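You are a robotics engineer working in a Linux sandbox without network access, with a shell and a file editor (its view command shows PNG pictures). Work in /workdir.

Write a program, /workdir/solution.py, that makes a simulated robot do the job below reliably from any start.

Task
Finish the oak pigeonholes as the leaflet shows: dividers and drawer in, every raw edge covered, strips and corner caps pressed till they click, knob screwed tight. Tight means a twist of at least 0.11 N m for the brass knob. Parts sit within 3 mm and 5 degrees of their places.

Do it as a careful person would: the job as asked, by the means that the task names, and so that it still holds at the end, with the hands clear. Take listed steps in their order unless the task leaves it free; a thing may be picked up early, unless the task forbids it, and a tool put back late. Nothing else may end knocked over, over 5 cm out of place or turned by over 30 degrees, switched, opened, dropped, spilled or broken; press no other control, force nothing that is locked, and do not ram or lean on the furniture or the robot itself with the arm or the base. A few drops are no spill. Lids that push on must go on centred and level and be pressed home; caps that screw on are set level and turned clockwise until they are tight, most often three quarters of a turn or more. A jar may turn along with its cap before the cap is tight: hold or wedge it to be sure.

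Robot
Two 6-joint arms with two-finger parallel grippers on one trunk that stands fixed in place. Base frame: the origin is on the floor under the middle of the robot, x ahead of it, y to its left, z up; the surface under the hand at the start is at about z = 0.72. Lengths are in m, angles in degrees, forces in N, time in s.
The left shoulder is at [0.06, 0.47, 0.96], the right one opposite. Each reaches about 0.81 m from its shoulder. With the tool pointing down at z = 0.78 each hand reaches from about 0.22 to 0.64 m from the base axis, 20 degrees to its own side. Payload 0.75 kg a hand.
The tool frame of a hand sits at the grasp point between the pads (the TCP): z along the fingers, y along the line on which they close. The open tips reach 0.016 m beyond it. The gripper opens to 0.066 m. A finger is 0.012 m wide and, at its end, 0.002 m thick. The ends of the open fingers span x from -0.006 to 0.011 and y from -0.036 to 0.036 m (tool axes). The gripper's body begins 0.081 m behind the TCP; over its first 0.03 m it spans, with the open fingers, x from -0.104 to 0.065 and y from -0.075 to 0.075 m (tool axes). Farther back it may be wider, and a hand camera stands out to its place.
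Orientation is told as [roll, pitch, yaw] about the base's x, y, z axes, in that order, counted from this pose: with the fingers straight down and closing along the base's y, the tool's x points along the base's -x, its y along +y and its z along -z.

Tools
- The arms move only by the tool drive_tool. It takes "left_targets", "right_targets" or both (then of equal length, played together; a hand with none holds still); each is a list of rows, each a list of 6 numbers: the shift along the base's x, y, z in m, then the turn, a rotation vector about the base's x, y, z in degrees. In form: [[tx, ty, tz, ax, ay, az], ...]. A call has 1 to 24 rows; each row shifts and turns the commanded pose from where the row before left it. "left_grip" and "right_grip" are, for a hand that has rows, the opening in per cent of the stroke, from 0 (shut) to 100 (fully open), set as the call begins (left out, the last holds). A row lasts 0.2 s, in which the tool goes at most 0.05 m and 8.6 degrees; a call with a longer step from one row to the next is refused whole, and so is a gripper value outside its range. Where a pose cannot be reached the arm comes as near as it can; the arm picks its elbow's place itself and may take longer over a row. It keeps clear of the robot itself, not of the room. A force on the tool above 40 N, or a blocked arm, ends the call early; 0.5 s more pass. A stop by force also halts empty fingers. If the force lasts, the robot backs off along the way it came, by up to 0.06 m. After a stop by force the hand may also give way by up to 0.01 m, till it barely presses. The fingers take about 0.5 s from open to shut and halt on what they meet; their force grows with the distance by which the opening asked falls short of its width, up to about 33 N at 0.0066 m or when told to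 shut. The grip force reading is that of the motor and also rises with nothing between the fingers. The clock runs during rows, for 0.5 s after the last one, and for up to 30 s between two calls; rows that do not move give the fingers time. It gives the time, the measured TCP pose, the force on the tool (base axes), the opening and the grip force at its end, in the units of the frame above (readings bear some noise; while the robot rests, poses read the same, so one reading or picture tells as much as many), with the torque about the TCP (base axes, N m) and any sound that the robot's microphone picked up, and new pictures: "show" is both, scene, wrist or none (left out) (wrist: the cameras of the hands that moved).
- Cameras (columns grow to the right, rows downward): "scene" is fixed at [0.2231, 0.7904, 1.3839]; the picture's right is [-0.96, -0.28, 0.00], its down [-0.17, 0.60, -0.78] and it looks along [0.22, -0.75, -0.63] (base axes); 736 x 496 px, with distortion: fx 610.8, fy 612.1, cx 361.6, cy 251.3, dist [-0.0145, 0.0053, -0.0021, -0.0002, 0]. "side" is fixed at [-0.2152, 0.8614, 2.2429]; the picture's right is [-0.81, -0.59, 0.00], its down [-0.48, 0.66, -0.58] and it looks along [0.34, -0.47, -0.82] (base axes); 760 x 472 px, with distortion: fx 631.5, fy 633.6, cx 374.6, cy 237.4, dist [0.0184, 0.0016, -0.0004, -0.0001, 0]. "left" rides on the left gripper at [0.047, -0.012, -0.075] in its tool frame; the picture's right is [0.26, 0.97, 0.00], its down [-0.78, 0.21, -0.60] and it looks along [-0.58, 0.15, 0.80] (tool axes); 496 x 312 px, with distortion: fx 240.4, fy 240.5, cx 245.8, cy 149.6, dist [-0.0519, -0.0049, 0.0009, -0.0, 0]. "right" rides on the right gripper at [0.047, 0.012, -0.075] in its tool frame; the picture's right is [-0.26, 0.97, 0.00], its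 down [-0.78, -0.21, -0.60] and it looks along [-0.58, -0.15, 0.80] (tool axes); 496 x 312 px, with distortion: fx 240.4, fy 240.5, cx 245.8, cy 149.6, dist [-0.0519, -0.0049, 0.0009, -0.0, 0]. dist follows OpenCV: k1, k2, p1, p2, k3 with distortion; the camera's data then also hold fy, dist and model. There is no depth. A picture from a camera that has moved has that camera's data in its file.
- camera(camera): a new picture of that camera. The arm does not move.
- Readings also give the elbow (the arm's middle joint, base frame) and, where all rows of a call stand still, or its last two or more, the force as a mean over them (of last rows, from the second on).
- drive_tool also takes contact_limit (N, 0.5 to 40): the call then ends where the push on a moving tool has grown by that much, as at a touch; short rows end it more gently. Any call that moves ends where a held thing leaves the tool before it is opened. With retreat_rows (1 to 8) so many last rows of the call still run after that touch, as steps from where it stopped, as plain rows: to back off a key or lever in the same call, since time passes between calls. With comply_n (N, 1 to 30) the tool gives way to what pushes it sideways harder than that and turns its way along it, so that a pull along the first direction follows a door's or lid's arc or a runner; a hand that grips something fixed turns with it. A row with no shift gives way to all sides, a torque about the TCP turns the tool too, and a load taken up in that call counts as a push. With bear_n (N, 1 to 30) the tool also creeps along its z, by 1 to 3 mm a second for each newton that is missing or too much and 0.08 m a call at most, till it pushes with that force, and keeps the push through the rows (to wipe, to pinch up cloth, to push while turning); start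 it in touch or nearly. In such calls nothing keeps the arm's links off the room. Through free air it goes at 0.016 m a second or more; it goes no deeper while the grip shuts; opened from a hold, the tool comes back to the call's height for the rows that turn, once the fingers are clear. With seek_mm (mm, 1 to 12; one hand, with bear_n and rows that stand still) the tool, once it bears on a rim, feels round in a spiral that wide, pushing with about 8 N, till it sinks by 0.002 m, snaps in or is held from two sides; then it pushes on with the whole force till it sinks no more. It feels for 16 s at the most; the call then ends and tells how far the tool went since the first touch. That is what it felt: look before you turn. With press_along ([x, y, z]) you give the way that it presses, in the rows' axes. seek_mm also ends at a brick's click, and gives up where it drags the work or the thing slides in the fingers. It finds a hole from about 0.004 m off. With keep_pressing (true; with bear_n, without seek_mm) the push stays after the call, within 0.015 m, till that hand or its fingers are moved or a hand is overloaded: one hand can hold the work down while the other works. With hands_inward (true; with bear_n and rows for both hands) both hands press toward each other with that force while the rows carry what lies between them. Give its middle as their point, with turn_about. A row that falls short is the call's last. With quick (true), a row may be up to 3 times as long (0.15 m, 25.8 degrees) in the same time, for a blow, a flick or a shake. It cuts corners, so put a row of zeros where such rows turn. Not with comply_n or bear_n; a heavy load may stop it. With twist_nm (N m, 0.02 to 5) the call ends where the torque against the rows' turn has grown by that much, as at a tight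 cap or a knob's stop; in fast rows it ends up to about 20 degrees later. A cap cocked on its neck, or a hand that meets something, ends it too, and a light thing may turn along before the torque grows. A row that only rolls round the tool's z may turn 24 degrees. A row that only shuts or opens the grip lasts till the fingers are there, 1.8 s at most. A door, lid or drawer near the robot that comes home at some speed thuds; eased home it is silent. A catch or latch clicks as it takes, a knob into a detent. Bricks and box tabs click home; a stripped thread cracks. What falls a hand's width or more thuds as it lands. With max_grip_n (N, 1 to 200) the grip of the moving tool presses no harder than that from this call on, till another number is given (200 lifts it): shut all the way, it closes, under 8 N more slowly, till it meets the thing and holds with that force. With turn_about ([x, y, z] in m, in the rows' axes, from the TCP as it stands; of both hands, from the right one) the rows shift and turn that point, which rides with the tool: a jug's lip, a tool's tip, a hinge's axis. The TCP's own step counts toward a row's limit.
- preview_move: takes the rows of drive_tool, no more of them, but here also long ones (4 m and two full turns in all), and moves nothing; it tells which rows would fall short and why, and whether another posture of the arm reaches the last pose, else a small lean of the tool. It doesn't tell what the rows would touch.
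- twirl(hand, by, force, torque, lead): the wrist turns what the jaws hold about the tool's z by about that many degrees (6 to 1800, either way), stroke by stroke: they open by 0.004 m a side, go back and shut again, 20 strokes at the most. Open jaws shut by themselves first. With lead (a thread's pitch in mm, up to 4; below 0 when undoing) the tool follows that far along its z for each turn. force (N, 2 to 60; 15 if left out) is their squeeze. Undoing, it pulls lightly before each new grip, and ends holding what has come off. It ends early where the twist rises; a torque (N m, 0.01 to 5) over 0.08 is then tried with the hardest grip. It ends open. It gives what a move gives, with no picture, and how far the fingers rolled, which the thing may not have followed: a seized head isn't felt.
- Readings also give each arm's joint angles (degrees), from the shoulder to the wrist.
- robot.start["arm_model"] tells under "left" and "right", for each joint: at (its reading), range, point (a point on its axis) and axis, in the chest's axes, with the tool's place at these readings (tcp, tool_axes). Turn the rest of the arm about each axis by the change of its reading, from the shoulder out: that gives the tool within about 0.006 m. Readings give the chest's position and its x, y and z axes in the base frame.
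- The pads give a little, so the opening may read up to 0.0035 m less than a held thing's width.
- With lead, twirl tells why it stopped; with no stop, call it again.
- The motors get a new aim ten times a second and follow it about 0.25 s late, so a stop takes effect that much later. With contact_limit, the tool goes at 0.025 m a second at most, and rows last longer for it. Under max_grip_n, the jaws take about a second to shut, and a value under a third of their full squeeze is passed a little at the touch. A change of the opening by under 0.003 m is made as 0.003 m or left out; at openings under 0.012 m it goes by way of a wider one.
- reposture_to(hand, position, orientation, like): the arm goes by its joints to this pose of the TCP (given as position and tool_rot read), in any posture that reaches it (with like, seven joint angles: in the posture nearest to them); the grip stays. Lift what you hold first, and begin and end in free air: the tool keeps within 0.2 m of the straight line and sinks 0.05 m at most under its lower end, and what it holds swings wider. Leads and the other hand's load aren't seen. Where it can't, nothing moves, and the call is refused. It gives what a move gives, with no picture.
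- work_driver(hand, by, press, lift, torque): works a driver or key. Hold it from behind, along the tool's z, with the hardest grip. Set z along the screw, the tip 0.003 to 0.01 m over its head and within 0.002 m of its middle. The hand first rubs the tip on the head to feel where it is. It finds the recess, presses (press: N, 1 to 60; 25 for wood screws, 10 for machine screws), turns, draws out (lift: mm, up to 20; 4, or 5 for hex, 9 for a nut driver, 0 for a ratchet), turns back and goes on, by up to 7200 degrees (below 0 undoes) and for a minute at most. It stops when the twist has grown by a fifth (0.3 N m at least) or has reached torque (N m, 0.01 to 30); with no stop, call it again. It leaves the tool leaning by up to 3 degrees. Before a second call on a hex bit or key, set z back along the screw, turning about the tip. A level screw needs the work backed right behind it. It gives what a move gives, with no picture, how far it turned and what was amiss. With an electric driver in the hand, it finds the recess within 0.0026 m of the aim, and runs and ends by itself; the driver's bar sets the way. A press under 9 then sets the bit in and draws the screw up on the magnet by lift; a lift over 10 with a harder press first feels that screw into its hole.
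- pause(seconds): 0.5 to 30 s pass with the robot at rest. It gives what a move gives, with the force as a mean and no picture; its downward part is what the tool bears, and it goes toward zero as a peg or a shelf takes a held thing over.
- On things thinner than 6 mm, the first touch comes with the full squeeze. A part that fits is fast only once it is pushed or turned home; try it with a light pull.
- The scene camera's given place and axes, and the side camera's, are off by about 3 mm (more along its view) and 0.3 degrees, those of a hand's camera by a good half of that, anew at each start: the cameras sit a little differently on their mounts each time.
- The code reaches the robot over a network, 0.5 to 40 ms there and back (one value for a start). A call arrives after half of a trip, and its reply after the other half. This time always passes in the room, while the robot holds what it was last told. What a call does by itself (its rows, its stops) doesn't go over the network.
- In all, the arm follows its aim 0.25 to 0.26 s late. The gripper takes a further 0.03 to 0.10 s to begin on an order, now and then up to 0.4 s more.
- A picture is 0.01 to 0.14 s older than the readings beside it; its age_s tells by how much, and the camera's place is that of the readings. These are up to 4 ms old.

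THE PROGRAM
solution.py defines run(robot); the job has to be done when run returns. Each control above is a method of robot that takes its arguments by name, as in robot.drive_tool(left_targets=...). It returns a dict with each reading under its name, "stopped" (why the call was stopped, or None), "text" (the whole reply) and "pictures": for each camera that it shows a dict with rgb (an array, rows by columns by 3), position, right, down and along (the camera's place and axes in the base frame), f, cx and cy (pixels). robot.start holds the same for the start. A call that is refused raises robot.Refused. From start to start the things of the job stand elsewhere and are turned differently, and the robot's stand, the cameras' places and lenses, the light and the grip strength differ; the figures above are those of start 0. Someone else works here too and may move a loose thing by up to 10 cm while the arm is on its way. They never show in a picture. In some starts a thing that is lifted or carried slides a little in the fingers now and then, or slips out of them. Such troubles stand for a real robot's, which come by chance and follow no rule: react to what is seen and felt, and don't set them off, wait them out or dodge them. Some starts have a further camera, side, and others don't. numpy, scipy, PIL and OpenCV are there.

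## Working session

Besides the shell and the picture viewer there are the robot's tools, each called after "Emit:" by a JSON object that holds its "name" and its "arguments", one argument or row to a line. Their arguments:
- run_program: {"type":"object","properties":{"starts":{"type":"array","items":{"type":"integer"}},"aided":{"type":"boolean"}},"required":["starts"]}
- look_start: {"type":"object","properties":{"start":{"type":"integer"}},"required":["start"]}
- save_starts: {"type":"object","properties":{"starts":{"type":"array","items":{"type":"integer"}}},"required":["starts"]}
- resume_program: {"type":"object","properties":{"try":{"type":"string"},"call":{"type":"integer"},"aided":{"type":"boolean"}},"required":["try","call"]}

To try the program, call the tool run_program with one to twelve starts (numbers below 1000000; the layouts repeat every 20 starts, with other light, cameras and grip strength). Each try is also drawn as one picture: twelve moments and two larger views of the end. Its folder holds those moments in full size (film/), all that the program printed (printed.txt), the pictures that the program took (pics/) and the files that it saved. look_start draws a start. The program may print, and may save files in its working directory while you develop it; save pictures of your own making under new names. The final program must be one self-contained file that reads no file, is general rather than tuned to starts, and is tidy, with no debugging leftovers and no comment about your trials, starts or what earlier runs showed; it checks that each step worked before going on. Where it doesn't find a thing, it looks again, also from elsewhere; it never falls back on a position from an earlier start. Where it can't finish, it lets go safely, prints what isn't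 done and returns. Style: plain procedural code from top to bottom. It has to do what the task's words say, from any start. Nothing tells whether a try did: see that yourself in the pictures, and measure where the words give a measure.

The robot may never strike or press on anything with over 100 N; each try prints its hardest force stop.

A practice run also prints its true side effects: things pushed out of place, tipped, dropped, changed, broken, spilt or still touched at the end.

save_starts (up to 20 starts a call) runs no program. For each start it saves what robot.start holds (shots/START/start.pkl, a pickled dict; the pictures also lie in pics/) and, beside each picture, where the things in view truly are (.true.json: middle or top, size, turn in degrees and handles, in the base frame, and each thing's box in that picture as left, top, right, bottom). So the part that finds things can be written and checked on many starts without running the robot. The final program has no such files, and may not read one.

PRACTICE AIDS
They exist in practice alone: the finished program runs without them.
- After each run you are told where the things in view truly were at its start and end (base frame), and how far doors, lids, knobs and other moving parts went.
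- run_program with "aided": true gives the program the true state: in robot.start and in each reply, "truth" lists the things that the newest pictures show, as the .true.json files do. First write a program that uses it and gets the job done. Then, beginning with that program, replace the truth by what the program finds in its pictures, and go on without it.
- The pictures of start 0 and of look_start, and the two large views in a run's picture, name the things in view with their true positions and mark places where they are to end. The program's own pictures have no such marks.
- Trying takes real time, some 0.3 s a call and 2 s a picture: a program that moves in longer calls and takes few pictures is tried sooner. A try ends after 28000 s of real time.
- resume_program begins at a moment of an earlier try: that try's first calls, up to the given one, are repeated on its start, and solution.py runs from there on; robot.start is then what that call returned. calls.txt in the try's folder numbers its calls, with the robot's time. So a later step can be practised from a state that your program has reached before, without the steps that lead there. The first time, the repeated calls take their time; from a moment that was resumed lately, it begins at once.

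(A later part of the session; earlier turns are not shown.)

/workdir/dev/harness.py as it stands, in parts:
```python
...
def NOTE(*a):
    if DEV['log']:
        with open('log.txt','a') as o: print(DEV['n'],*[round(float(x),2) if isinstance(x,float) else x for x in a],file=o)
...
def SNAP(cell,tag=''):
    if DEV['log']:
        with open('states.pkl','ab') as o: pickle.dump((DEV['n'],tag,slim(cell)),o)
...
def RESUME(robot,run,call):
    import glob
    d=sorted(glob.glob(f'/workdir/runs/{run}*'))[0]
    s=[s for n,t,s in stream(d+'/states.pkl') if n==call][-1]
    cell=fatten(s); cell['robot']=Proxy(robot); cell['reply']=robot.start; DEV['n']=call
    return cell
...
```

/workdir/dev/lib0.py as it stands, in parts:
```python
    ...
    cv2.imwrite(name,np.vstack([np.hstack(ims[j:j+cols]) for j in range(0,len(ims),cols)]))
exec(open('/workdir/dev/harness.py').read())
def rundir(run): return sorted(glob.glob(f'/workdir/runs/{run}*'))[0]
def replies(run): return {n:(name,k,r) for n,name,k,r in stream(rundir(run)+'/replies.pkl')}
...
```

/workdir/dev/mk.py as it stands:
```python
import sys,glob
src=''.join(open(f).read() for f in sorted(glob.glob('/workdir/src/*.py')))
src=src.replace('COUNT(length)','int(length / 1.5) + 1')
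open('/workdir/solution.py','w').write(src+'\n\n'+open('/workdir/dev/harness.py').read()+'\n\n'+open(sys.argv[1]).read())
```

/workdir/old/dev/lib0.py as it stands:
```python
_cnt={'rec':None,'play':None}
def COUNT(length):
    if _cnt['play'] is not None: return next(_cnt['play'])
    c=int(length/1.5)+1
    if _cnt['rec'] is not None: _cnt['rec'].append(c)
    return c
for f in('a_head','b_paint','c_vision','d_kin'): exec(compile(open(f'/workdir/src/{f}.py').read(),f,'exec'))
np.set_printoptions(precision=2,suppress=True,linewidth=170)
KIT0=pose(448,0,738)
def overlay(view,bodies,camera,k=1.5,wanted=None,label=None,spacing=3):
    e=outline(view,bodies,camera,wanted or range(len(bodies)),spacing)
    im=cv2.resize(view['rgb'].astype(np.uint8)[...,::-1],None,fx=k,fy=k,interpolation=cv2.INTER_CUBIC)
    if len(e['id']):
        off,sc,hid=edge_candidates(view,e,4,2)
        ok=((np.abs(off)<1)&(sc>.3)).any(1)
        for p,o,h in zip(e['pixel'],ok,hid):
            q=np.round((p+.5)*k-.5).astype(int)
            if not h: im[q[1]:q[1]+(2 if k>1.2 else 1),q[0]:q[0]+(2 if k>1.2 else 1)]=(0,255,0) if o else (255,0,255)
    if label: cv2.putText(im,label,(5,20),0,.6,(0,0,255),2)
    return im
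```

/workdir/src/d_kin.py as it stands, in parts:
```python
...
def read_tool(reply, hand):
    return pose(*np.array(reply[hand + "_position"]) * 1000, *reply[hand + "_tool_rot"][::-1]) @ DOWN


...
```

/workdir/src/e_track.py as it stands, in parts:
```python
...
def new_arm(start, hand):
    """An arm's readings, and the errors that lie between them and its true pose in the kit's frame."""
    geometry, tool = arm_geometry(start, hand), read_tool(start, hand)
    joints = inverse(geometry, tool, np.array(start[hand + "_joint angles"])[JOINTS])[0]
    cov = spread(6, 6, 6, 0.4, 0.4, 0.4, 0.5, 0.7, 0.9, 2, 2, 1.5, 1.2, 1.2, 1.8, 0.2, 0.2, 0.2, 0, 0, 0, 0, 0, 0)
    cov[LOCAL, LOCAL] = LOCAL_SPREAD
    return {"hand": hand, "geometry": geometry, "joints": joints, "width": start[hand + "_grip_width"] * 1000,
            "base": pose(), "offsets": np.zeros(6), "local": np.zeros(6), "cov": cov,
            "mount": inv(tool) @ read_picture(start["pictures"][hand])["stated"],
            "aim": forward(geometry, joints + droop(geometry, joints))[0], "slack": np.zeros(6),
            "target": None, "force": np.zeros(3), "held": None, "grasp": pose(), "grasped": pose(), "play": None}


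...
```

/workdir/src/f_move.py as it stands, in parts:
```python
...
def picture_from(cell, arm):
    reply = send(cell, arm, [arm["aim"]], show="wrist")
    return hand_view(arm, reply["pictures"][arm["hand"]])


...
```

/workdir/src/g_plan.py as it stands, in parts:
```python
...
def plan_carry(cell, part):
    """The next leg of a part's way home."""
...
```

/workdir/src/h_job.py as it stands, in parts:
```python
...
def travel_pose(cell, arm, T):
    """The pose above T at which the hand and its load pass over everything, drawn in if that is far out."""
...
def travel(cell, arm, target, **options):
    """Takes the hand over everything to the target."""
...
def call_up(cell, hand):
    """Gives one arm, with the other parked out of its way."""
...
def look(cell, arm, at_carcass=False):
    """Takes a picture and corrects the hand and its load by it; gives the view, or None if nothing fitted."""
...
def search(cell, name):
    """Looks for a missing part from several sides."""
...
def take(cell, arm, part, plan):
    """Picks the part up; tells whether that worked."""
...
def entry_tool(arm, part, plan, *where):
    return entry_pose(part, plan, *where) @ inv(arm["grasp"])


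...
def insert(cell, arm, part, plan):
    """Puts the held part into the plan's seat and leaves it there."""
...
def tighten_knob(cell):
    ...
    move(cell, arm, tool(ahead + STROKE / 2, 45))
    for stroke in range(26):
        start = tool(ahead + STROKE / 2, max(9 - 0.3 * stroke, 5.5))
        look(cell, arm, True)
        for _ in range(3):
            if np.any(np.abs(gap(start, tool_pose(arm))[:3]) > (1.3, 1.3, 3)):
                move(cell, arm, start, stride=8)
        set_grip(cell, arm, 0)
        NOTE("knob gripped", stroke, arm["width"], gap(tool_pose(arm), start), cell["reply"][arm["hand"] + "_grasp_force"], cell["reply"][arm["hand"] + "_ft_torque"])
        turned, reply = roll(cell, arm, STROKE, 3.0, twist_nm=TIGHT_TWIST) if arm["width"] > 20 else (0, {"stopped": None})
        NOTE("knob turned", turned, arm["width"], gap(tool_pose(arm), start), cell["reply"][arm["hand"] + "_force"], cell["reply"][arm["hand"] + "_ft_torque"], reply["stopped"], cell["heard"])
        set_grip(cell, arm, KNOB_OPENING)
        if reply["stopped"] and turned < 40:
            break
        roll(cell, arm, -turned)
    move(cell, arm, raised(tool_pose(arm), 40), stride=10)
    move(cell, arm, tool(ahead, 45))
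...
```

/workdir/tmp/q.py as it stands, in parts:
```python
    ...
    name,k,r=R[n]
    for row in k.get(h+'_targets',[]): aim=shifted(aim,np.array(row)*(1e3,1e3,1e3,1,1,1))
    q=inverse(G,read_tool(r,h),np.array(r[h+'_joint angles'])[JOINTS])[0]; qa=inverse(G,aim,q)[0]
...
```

View /workdir/tmp/m.png

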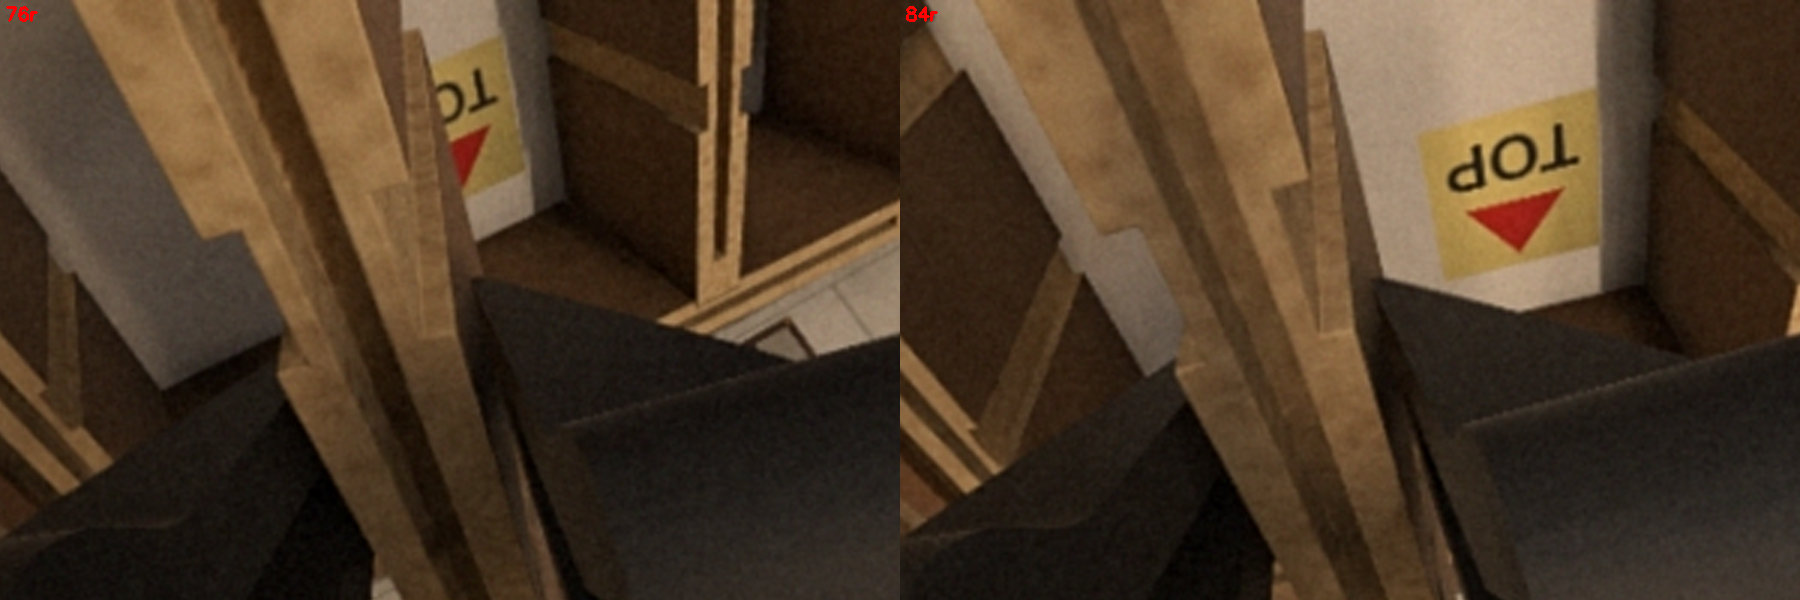

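```bash
cd /workdir; grep CHECK runs/021_start31/log.txt | tail -3; cat > tmp/k1.py <<'EOF'
def run(robot):
    cell=RESUME(robot,'021_start31',432); part=cell['parts']['left upright strip']
    part['depths']=(10.5,)
    global hand_is_clear
    hand_is_clear=lambda *a: True
    plan=plan_carry(cell,part); NOTE('PLAN',plan['dev']); arm=call_up(cell,plan['hand'])
    try:
        take(cell,arm,part,plan)
        travel(cell, arm, travel_pose(cell, arm, entry_tool(arm, part, plan, 0, 0, 20, 1, 1))); look(cell, arm, True)
    except Trouble as e:
        NOTE('TROUBLE',str(e)); arm['held']=None; picture_from(cell,arm); SNAP(cell)
EOF
python3 dev/mk.py tmp/k1.py
```

```text
432 == CHECK left wall strip clock 743.1 real 1505 cpu 72
    fit_part(cell,part); CHECK(cell,name)
443 == CHECK failed clock 759.9 real 1532 cpu 73
```

Emit:
{"name": "resume_program", "arguments": {
  "try": "021_start31",
  "call": 432
}}

```text
start 31: the program ran to its end; ended at 761 s after 12 calls; force stops 0; side effects: none; picture: runs/022_start31/film.png
truly, at the start (base frame, m): upright divider middle [0.503, 0.375, 0.768], turned -90.0 degrees; upright divider middle [0.503, 0.325, 0.768], turned -90.0 degrees; short divider middle [0.558, 0.275, 0.768], turned 0.0 degrees; short divider middle [0.448, 0.275, 0.768], turned 0.0 degrees; short divider middle [0.558, 0.225, 0.768], turned 0.0 degrees; little drawer middle [0.443, 0.21, 0.784], turned 0.0 degrees; corner cap middle [0.338, 0.375, 0.739], turned -90.0 degrees; corner cap middle [0.338, 0.333, 0.739], turned -90.0 degrees; corner cap middle [0.338, 0.291, 0.739], turned -90.0 degrees; corner cap middle [0.338, 0.249, 0.739], turned -90.0 degrees; long edge strip middle [0.448, -0.22, 0.747], turned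 0.0 degrees; medium edge strip middle [0.398, -0.298, 0.747], turned -90.0 degrees; medium edge strip middle [0.398, -0.376, 0.747], turned -90.0 degrees; long edge strip middle [0.448, -0.259, 0.747], turned 0.0 degrees; medium edge strip middle [0.398, -0.337, 0.747], turned -90.0 degrees; medium edge strip middle [0.398, -0.415, 0.747], turned -90.0 degrees
truly, at the end (base frame, m): upright divider middle [0.452, 0.033, 0.786], turned -90.0 degrees; upright divider middle [0.452, -0.062, 0.786], turned 90.0 degrees; short divider middle [0.419, -0.015, 0.786], turned -90.0 degrees; short divider middle [0.484, 0.08, 0.786], turned 90.0 degrees; short divider middle [0.484, -0.11, 0.786], turned -90.0 degrees; little drawer middle [0.443, 0.21, 0.784], turned 0.0 degrees; corner cap middle [0.554, -0.157, 0.829], turned 90.0 degrees; corner cap middle [0.35, -0.157, 0.829], turned 180.0 degrees; corner cap middle [0.554, 0.128, 0.829], turned -90.0 degrees; corner cap middle [0.35, 0.128, 0.829], turned -180.0 degrees; long edge strip middle [0.35, -0.015, 0.829], turned 90.0 degrees; medium edge strip middle [0.452, 0.128, 0.829], turned -90.0 degrees; medium edge strip middle [0.398, -0.376, 0.747], turned -90.0 degrees; long edge strip middle [0.554, -0.015, 0.829], turned 90.0 degrees; medium edge strip middle [0.397, -0.337, 0.747], turned -90.0 degrees; medium edge strip middle [0.398, -0.415, 0.747], turned -90.0 degrees
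```

```bash
cd /workdir; cat runs/022_start31/log.txt | tr -s ' ' | cut -c1-160 | tail -9; python3 - <<'EOF'
import sys; sys.path.insert(0,'/workdir/dev')
from lib0 import *
R=replies('022_start31')
for k in sorted(R)[-4:]:
    name,kw,r=R[k]; h='right'
    print(k,r['clock'],r[h+'_position'],r[h+'_grip_width'],r[h+'_grasp_force'],r.get('heard'),len(kw[h+'_targets']))
EOF
```

```text
437 see left upright strip [ 0.14 -0.02 0.03 -0. -0.05 0.09] 35 56
437 see drawer [0. 0. 0. 0. 0. 0.] 0 0
438 move right [-0.13 1.54 -1.41 -0.03 -0.03 0.74]
439 hand right [-0.14 -0.22 0.35 -0.06 -0.05 0.07] 165 327 
440 move right [-0.48 -0.23 -1.79 -0.18 0.18 0.27]
441 grip left upright strip 15.0 [-0.13 1.15 -0.88 0.18 0.09 0.14]
442 move right [ 0.83 -0.42 -0.41 -0.05 -0.21 -0.62]
443 *** drive_tool ['stopped in row 5 (right hand): the held thing left the tool; the commanded pose is now the measured one']
443 TROUBLE the right hand was stopped: stopped in row 5 (right hand): the held thing left the tool; the commanded pose is now the measured one
441 756.5 [0.3344, -0.3495, 0.7608] 0.015 32.8 None 1
442 758.3 [0.3342, -0.3497, 0.7798] 0.015 33.5 None 6
443 760.4 [0.3314, -0.3481, 0.833] 0.0 25.5 None 20
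444 761.2 [0.3314, -0.3481, 0.833] 0.0 25.8 None 1
```

```bash
cd /workdir; sed -i "s/part\['depths'\]=(10.5,)/part['depths']=(12,); part['hold']=0.0/" tmp/k1.py; python3 dev/mk.py tmp/k1.py
```

```text
(no output)
```

Emit:
{"name": "resume_program", "arguments": {
  "try": "021_start31",
  "call": 432
}}

```text
start 31: the program ran to its end; ended at 764 s after 12 calls; force stops 0; side effects: ph side1 is still touched; picture: runs/023_start31/film.png
truly, at the start (base frame, m): upright divider middle [0.503, 0.375, 0.768], turned -90.0 degrees; upright divider middle [0.503, 0.325, 0.768], turned -90.0 degrees; short divider middle [0.558, 0.275, 0.768], turned 0.0 degrees; short divider middle [0.448, 0.275, 0.768], turned 0.0 degrees; short divider middle [0.558, 0.225, 0.768], turned 0.0 degrees; little drawer middle [0.443, 0.21, 0.784], turned 0.0 degrees; corner cap middle [0.338, 0.375, 0.739], turned -90.0 degrees; corner cap middle [0.338, 0.333, 0.739], turned -90.0 degrees; corner cap middle [0.338, 0.291, 0.739], turned -90.0 degrees; corner cap middle [0.338, 0.249, 0.739], turned -90.0 degrees; long edge strip middle [0.448, -0.22, 0.747], turned 0.0 degrees; medium edge strip middle [0.398, -0.298, 0.747], turned -90.0 degrees; medium edge strip middle [0.398, -0.376, 0.747], turned -90.0 degrees; long edge strip middle [0.448, -0.259, 0.747], turned 0.0 degrees; medium edge strip middle [0.398, -0.337, 0.747], turned -90.0 degrees; medium edge strip middle [0.398, -0.415, 0.747], turned -90.0 degrees
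truly, at the end (base frame, m): upright divider middle [0.452, 0.033, 0.786], turned -90.0 degrees; upright divider middle [0.452, -0.062, 0.786], turned 90.0 degrees; short divider middle [0.419, -0.015, 0.786], turned -90.0 degrees; short divider middle [0.484, 0.08, 0.786], turned 90.0 degrees; short divider middle [0.484, -0.11, 0.786], turned -90.0 degrees; little drawer middle [0.443, 0.21, 0.784], turned 0.0 degrees; corner cap middle [0.554, -0.157, 0.829], turned 90.0 degrees; corner cap middle [0.35, -0.157, 0.829], turned 180.0 degrees; corner cap middle [0.554, 0.128, 0.829], turned -90.0 degrees; corner cap middle [0.35, 0.128, 0.829], turned -180.0 degrees; long edge strip middle [0.35, -0.015, 0.829], turned 90.0 degrees; medium edge strip middle [0.452, 0.128, 0.829], turned -90.0 degrees; medium edge strip middle [0.398, -0.376, 0.747], turned -90.0 degrees; long edge strip middle [0.554, -0.015, 0.829], turned 90.0 degrees; medium edge strip middle [0.446, 0.027, 0.878], turned -88.0 degrees; medium edge strip middle [0.398, -0.415, 0.747], turned -90.0 degrees
```

```bash
cd /workdir; cat runs/023_start31/log.txt | tr -s ' ' | cut -c1-160 | grep -E "PLAN|grip|held|TROUB"; python3 - <<'EOF'
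import sys; sys.path.insert(0,'/workdir/dev')
from lib0 import *
R=replies('023_start31')
for k in sorted(R)[-4:]:
    name,kw,r=R[k]; h='right'
    print(k,r['clock'],r[h+'_position'],r[h+'_grip_width'],r[h+'_grasp_force'],r.get('heard'),len(kw[h+'_targets']))
EOF
```

```text
432 PLAN ('right', 12, 0, 35, 0, 0, [257, 571])
441 grip left upright strip 15.0 [ 1.3 1.38 -0.71 0.11 -0.11 0.23]
444 held [ 0.11 -0.69 0.07 -0.45 -0.82 0.15] 42 58 | far [ 0.2 -0.72 0.13 -0.43 -0.9 0.13] 41 59 
441 756.4 [0.3996, -0.3513, 0.7599] 0.015 33.2 None 1
442 758.0 [0.3999, -0.3522, 0.7808] 0.015 33.5 None 5
443 762.8 [0.4468, 0.0118, 0.8845] 0.015 32.7 None 21
444 763.5 [0.4468, 0.012, 0.8845] 0.015 33.4 None 1
```

```bash
cd /workdir; sed -i "s/part\['depths'\]=(12,)/part['depths']=(6.4,)/" tmp/k1.py; python3 dev/mk.py tmp/k1.py; cat > tmp/show.py <<'EOF'
import sys; sys.path.insert(0,'/workdir/dev')
from lib0 import *
import re
run=sys.argv[1]; h=sys.argv[2]
for l in open(rundir(run)+'/log.txt'):
    if re.search('PLAN|grip|held|TROUB',l): print(' '.join(l.split())[:150])
R=replies(run)
for k in sorted(R)[-int(sys.argv[3]):]:
    name,kw,r=R[k]
    print(k,r['clock'],r[h+'_position'],r[h+'_grip_width'],r[h+'_grasp_force'],r.get('heard'),len(kw[h+'_targets']))
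EOF
```

```text
(no output)
```

Emit:
{"name": "resume_program", "arguments": {
  "try": "021_start31",
  "call": 432
}}

```text
start 31: the program ran to its end; ended at 763 s after 12 calls; force stops 0; side effects: ph side1 is still touched; picture: runs/024_start31/film.png
truly, at the start (base frame, m): upright divider middle [0.503, 0.375, 0.768], turned -90.0 degrees; upright divider middle [0.503, 0.325, 0.768], turned -90.0 degrees; short divider middle [0.558, 0.275, 0.768], turned 0.0 degrees; short divider middle [0.448, 0.275, 0.768], turned 0.0 degrees; short divider middle [0.558, 0.225, 0.768], turned 0.0 degrees; little drawer middle [0.443, 0.21, 0.784], turned 0.0 degrees; corner cap middle [0.338, 0.375, 0.739], turned -90.0 degrees; corner cap middle [0.338, 0.333, 0.739], turned -90.0 degrees; corner cap middle [0.338, 0.291, 0.739], turned -90.0 degrees; corner cap middle [0.338, 0.249, 0.739], turned -90.0 degrees; long edge strip middle [0.448, -0.22, 0.747], turned 0.0 degrees; medium edge strip middle [0.398, -0.298, 0.747], turned -90.0 degrees; medium edge strip middle [0.398, -0.376, 0.747], turned -90.0 degrees; long edge strip middle [0.448, -0.259, 0.747], turned 0.0 degrees; medium edge strip middle [0.398, -0.337, 0.747], turned -90.0 degrees; medium edge strip middle [0.398, -0.415, 0.747], turned -90.0 degrees
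truly, at the end (base frame, m): upright divider middle [0.452, 0.033, 0.786], turned -90.0 degrees; upright divider middle [0.452, -0.062, 0.786], turned 90.0 degrees; short divider middle [0.419, -0.015, 0.786], turned -90.0 degrees; short divider middle [0.484, 0.08, 0.786], turned 90.0 degrees; short divider middle [0.484, -0.11, 0.786], turned -90.0 degrees; little drawer middle [0.443, 0.21, 0.784], turned 0.0 degrees; corner cap middle [0.554, -0.157, 0.829], turned 90.0 degrees; corner cap middle [0.35, -0.157, 0.829], turned 180.0 degrees; corner cap middle [0.554, 0.128, 0.829], turned -90.0 degrees; corner cap middle [0.35, 0.128, 0.829], turned -180.0 degrees; long edge strip middle [0.35, -0.015, 0.829], turned 90.0 degrees; medium edge strip middle [0.452, 0.128, 0.829], turned -90.0 degrees; medium edge strip middle [0.398, -0.376, 0.747], turned -90.0 degrees; long edge strip middle [0.554, -0.015, 0.829], turned 90.0 degrees; medium edge strip middle [0.445, 0.026, 0.877], turned -89.0 degrees; medium edge strip middle [0.398, -0.415, 0.747], turned -90.0 degrees
```

```bash
cd /workdir; python3 tmp/show.py 024_start31 right 4
```

```text
432 PLAN ('right', 6.4, 0, 35, 0, 0, [256, 571])
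441 grip left upright strip 15.0 [ 0.31 1.34 -0.41 0.04 -0.21 0.13]
444 held [-0.23 -0.53 -0.2 0.57 -0.72 0.15] 32 41 | far [-0.21 -0.48 -0.46 0.44 -0.68 0.22] 33 41
441 756.4 [0.3985, -0.3513, 0.7656] 0.015 33.2 None 1
442 757.9 [0.3982, -0.351, 0.7857] 0.015 33.5 None 5
443 762.7 [0.4462, 0.0098, 0.8898] 0.015 33.3 None 21
444 763.5 [0.4462, 0.0099, 0.8899] 0.015 32.9 None 1
```

```bash
cd /workdir; ls; wc -l src/*.py dev/*; cat src/a_head.py src/b_shapes.py
```

```text
dev
old
pics
runs
shots
solution.py
src
start0
tmp
     63 src/a_head.py
     65 src/b_paint.py
    149 src/b_shapes.py
    237 src/c_vision.py
     67 src/c_wsearch.py
     76 src/d_kin.py
    152 src/e_track.py
    114 src/f_move.py
    112 src/g_plan.py
    400 src/h_job.py
      0 dev/__pycache__
     34 dev/ba.py
     25 dev/base.py
     30 dev/common.py
     58 dev/harness.py
     45 dev/kitp.py
      3 dev/lg.sh
     32 dev/lib0.py
      4 dev/mk.py
     12 dev/mont.py
     22 dev/view.py
   1700 total
"""Assembles the oak pigeonholes with two arms, guided by the hand cameras.

Lengths are in mm and poses are 4 x 4 matrices.  The kit frame lies on the
packing board under the middle of the carcass: x toward the carcass's TOP,
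z up.  Each picture is matched against a drawing of the kit, which tells where
the camera and the part in the fingers really are.
"""
from itertools import product

import cv2
import numpy as np
from scipy import ndimage
from scipy.spatial.transform import Rotation


class Trouble(Exception):
    """A step did not work."""


# ---------------------------------------------------------------- poses

def pose(x=0.0, y=0.0, z=0.0, yaw=0.0, pitch=0.0, roll=0.0):
    T = np.eye(4)
    T[:3, :3] = Rotation.from_euler("ZYX", [yaw, pitch, roll], degrees=True).as_matrix()
    T[:3, 3] = x, y, z
    return T


def inv(T):
    out = np.eye(4)
    out[:3, :3] = T[:3, :3].T
    out[:3, 3] = -T[:3, :3].T @ T[:3, 3]
    return out


def apply(T, points):
    return np.asarray(points, float) @ T[:3, :3].T + T[:3, 3]


def from_step(v):
    """The pose of a shift (mm) and a rotation vector (degrees)."""
    T = np.eye(4)
    T[:3, :3] = Rotation.from_rotvec(np.radians(v[3:6])).as_matrix()
    T[:3, 3] = v[:3]
    return T


def to_step(T):
    return np.r_[T[:3, 3], np.degrees(Rotation.from_matrix(T[:3, :3]).as_rotvec())]


def step_map(T):
    """Turns a small step in the frame T into the same step in T's parent frame."""
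    R = T[:3, :3]
    A = np.zeros((6, 6))
    A[:3, :3] = A[3:, 3:] = R
    A[:3, 3:] = np.radians(np.cross(T[:3, 3], R.T).T)
    return A


def spread(*sigmas):
    return np.diag(np.square(np.array(sigmas, float)))



# ---------------------------------------------------------------- the drawing of the kit

TABLE_TOP = 720.0
RIM = 90.0
STRIP_HEAD = 8.0
SIDES = [(s, t) for s in (-1, 1) for t in (-1, 1)]


def carcass_shape():
    groove, slot, cuts = [RAW_SIDE, RAW_SIDE, WHITE], [SLOT] * 3, []
    for s, t in SIDES:
        cuts.append(((s * 94, t * 47.5 - 8.5, 6), (s * 97, t * 47.5 + 8.5, RIM), groove))
        cuts.append(((t * 32 - 6.5, s * 134.45, 6), (t * 32 + 6.5, s * 137.45, RIM), groove))
    for s in (-1, 1):
        cuts.append(((s * 102 - 2.5, -122.5, RIM - 9), (s * 102 + 2.5, 122.5, RIM), slot))
        cuts.append(((-82, s * 142.45 - 2.5, RIM - 9), (82, s * 142.45 + 2.5, RIM), slot))
    hollow = ((-94, -134.45, 6), (94, 134.45, RIM), [OAK, OAK, WHITE])
    walls = [((s * x, s * y, 0), (s * 110, s * 150.45, RIM)) for s in (-1, 1) for x, y in ((94, -150), (-110, 134.45))]
    return make_shape([block((-110, -150.45, 0), (110, 150.45, RIM), [OAK, OAK, RAW], cuts + [hollow] + cuts[:8]),
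                       block((25, -25, 6), (75, 25, 6.1), [LABEL] * 3)],
                      [drum((s * 102, t * 142.45, RIM), 3.4, 0, [HOLE] * 2) for s, t in SIDES], walls)


def divider_shape(length, thickness, slot, grooved):
    y = thickness / 2
    cuts = [((t * 32 - 6.5, s * y, -84), (t * 32 + 6.5, s * (y - 3), 0), [RAW_SIDE] * 3) for s, t in SIDES if grooved]
    cuts.append(((-slot / 2, -2.5, -9), (slot / 2, 2.5, 0), [SLOT] * 3))
    return make_shape([block((-length / 2, -y, -84), (length / 2, y, 0), [RAW_SIDE, OAK, RAW], cuts)])


def strip_shape(length, width):
    return make_shape([block((-length / 2, -width / 2, -STRIP_HEAD), (length / 2, width / 2, 0),
                             [STRIP_SIDE, STRIP_SIDE, STRIP], radius=1.0)])


def cap_shape():
    return make_shape([block((-8, -8, -10), (8, 8, 0), [BRASS_SIDE, BRASS_SIDE, BRASS], radius=1.7)])


def drawer_shape():
    hollow = ((-34.5, -23, -88), (34.5, 27, -16), [INSIDE] * 3)
    return make_shape([block((-38.5, -27, -12), (38.5, 27, 0), [OAK, OAK, FRONT], radius=0.5),
                       block((-38.4, -26.9, -92), (38.4, 26.9, -12), [GREY] * 3, [hollow])],
                      [drum((0, 0, 0), 3.2, 0, [HOLE] * 2)])


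def knob_shape():
    return make_shape([], [drum((0, 0, 0), 12, 10.5, [BRASS_SIDE, BRASS], 1.0),
                           drum((0, 0, -10.5), 5, 9, [BRASS_SIDE] * 2), drum((0, 0, -19.5), 8, 2, [BRASS_SIDE] * 2)])


def board_shape(parts):
    blocks = [block((-175, -430, -18), (175, 430, 0), [BOARD_SIDE, BOARD_SIDE, BOARD]),
              block((-180, -3000, -40), (3000, 3000, -18), [TABLE] * 3)]
    for s, t in SIDES:
        corner = (s * 122.8, t * 163.2, 0)
        blocks.append(block(corner, (s * 81.4, t * 151.9, 12), [RAW_SIDE, RAW_SIDE, BRACKET]))
        blocks.append(block(corner, (s * 111.5, t * 121.8, 12), [RAW_SIDE, RAW_SIDE, BRACKET]))
    for part in parts:
        if part["kind"] == "strip":
            (x, y, top), reach = part["nest"][:3, 3], np.array(part["size"]) / 2 - 3
            blocks.append(block(np.r_[(x, y) - reach, 0], np.r_[(x, y) + reach, top - STRIP_HEAD], [REST] * 3))
    holes = [drum(part["nest"][:3, 3] * (1, 1, 0), 3.4, 0, [HOLE] * 2) for part in parts
             if part["kind"] in ("cap", "knob")]
    return make_shape(blocks, holes)


def kit_parts():
    """The parts in the leaflet's order.

    A part's origin is the middle of its top and its length lies along x.  Its
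    foot (length, width, depth under the top) is what goes into the carcass,
    its nest is where it is packed and its home is where it belongs.  It is held
    by its middle, but a strip by the end that goes in first.
    """
    parts = {}

    def add(name, kind, size, foot, shape, nest, home):
        parts[name] = {"name": name, "kind": kind, "size": size, "foot": foot, "shape": shape, "nest": nest,
                       "home": home, "hold": 0.0, **HANDLING[kind]}
        if kind == "strip":
            parts[name].update(hold=29 - size[0] / 2, dip=6 + 0.04 * size[0])

    upright, short = divider_shape(192.8, 16, 164, True), divider_shape(83.7, 12, 55, False)
    for name, y, home in (("left upright", 390, 47.5), ("right upright", 340, -47.5)):
        add(name, "divider", (192.8, 16), (192.8, 16, 84), upright, pose(50, y, 72), pose(0, home, RIM))
    for name, nest, home in (("middle divider", (105, 290), (-32, 0)), ("right divider", (105, 240), (32, -94.95)),
                             ("left divider", (-5, 290), (32, 94.95))):
        add(name, "divider", (83.7, 12), (83.7, 12, 84), short, pose(*nest, 72), pose(*home, RIM, 90))
    corners = {"far right": (1, -1), "near right": (-1, -1), "far left": (1, 1), "near left": (-1, 1)}
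    for i, (corner, (s, t)) in enumerate(corners.items()):
        add(corner + " cap", "cap", (16, 16), (0, 6, 18), cap_shape(), pose(-115, 390 - 42 * i, 10),
            pose(s * 102, t * 142.45, RIM + 10))
    top = RIM + STRIP_HEAD
    for i, (wall, s) in enumerate({"far": 1, "near": -1}.items()):
        add(wall + " strip", "strip", (268, 16), (244, 4, 14), strip_shape(268, 16), pose(-5, -244 + 39 * i, 16),
            pose(s * 102, 0, top, 90))
    walls = {"left wall": 142.45, "left upright": 47.5, "right upright": -47.5, "right wall": -142.45}
    for i, (wall, y) in enumerate(walls.items()):
        add(wall + " strip", "strip", (187, 16), (163, 4, 14), strip_shape(187, 16), pose(-55, -283 - 39 * i, 16),
            pose(0, y, top))
    for i, divider in enumerate(["left divider", "middle divider", "right divider"]):
        add(divider + " strip", "strip", (78, 12), (54, 4, 14), strip_shape(78, 12), pose(110, -283 - 39 * i, 16),
            parts[divider]["home"] @ pose(z=STRIP_HEAD))
    add("drawer", "drawer", (77, 54), (76.8, 53.8, 92), drawer_shape(), pose(-10, 225, 92), pose(-66, 0, top, -90))
    add("knob", "knob", (24, 24), (0, 5.5, 30.5), knob_shape(), pose(-115, 215, 21.5), pose(-66, 0, top + 21.5))
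    return parts


def kit_bodies(parts):
    """The shapes of the kit as it is packed, with their poses."""
    bodies = {"board": (board_shape(parts.values()), pose()), "carcass": (carcass_shape(), pose())}
    bodies.update({name: (part["shape"], part["nest"]) for name, part in parts.items()})
    return bodies


# How each kind of part is handled.
#   depths, alongs, yaws: how far below its top, where along its length and which ways round it may be gripped
#   turns: which ways round it may sit
#   travel, loose: how deep its foot goes in, and how far of that it is simply lowered
#   dip, roll: how it is tilted as it enters (mm from end to end, degrees)
#   short: how far from the end and from the side of the hole its leading corner comes down
#   entry: that corner's way in; each stage is x, y (None: still short), z, the shares of dip and roll, and the push
MIDDLING = np.linspace(-0.24, 0.24, 9)
PANEL_ENTRY = [(None, None, -2.5, 1, 1, (0, 0, 0)), (1.2, None, -2.5, 1, 1, (0.4, 0, 0)),
               (1.2, None, -3, 0, 1, (0.4, 0, -0.5)), (0.8, 0.8, -3.5, 0, 1, (0, 0.6, -0.5)),
               (0, 0.2, -5, 0, 0, (0, 0, -1.3))]
STRIP_ENTRY = [(None, None, -2, 1, 1, (0, 0, -1.3)), (2.5, 1, -3, 1, 1, (1.2, 0.6, -1.8)),
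               (2, 1, -3.5, 0, 1, (1.2, 0.6, -2.5)), (1.2, 1, -5, 0, 0.4, (0.8, 0.6, -2.5)),
               (0.5, 0.3, -5.4, -0.15, 0, (0, 0, -2.5))]
CAP_ENTRY = [(None, None, -1.5, 1, 1, (0, 0, -1)), (None, 0.8, -2.5, 0, 1, (0, 0.6, -1.5)),
             (0, 0.2, -5, 0, 0, (0, 0, -1.3))]
KNOB_ENTRY = [(None, None, -1.2, 1, 1, (0, 0, -1)), (None, 0.8, -2.2, 0, 1, (0, 0.6, -1.5)),
              (0, 0.2, -2.5, 0, 0, (0, 0, -1.3))]
HANDLING = {
    "divider": {"depths": (36, 29, 22), "alongs": MIDDLING, "yaws": (0, 180), "turns": (0, 180), "travel": 84,
                "loose": 84, "dip": 7, "roll": 20, "short": (2.5, 3), "entry": PANEL_ENTRY},
    "cap": {"depths": (7.7,), "alongs": (0,), "yaws": (0, 90, 180, 270), "turns": (0, 90, 180, 270), "travel": 8,
            "loose": 7, "dip": 0, "roll": 20, "short": (0, 1.4), "entry": CAP_ENTRY},
    "strip": {"depths": (6.4,), "alongs": (0, 0.07), "yaws": (0, 180), "turns": (0, 180), "travel": 6,
              "loose": 5.4, "roll": 20, "short": (3.7, 2.2), "entry": STRIP_ENTRY},
    "drawer": {"depths": (8,), "alongs": (0,), "yaws": (0, 180), "turns": (0,), "travel": 92,
               "loose": 82, "dip": 7, "roll": 6, "short": (3, 3), "entry": PANEL_ENTRY},
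    "knob": {"depths": (9,), "alongs": (0,), "yaws": (0, 45, 315), "turns": (0, 45, 90, 270, 315), "travel": 9,
             "loose": 3, "dip": 0, "roll": 18, "short": (0, 1), "entry": KNOB_ENTRY},
}
CLICKING = ("cap", "strip")wc: dev/__pycache__: Is a directory
```

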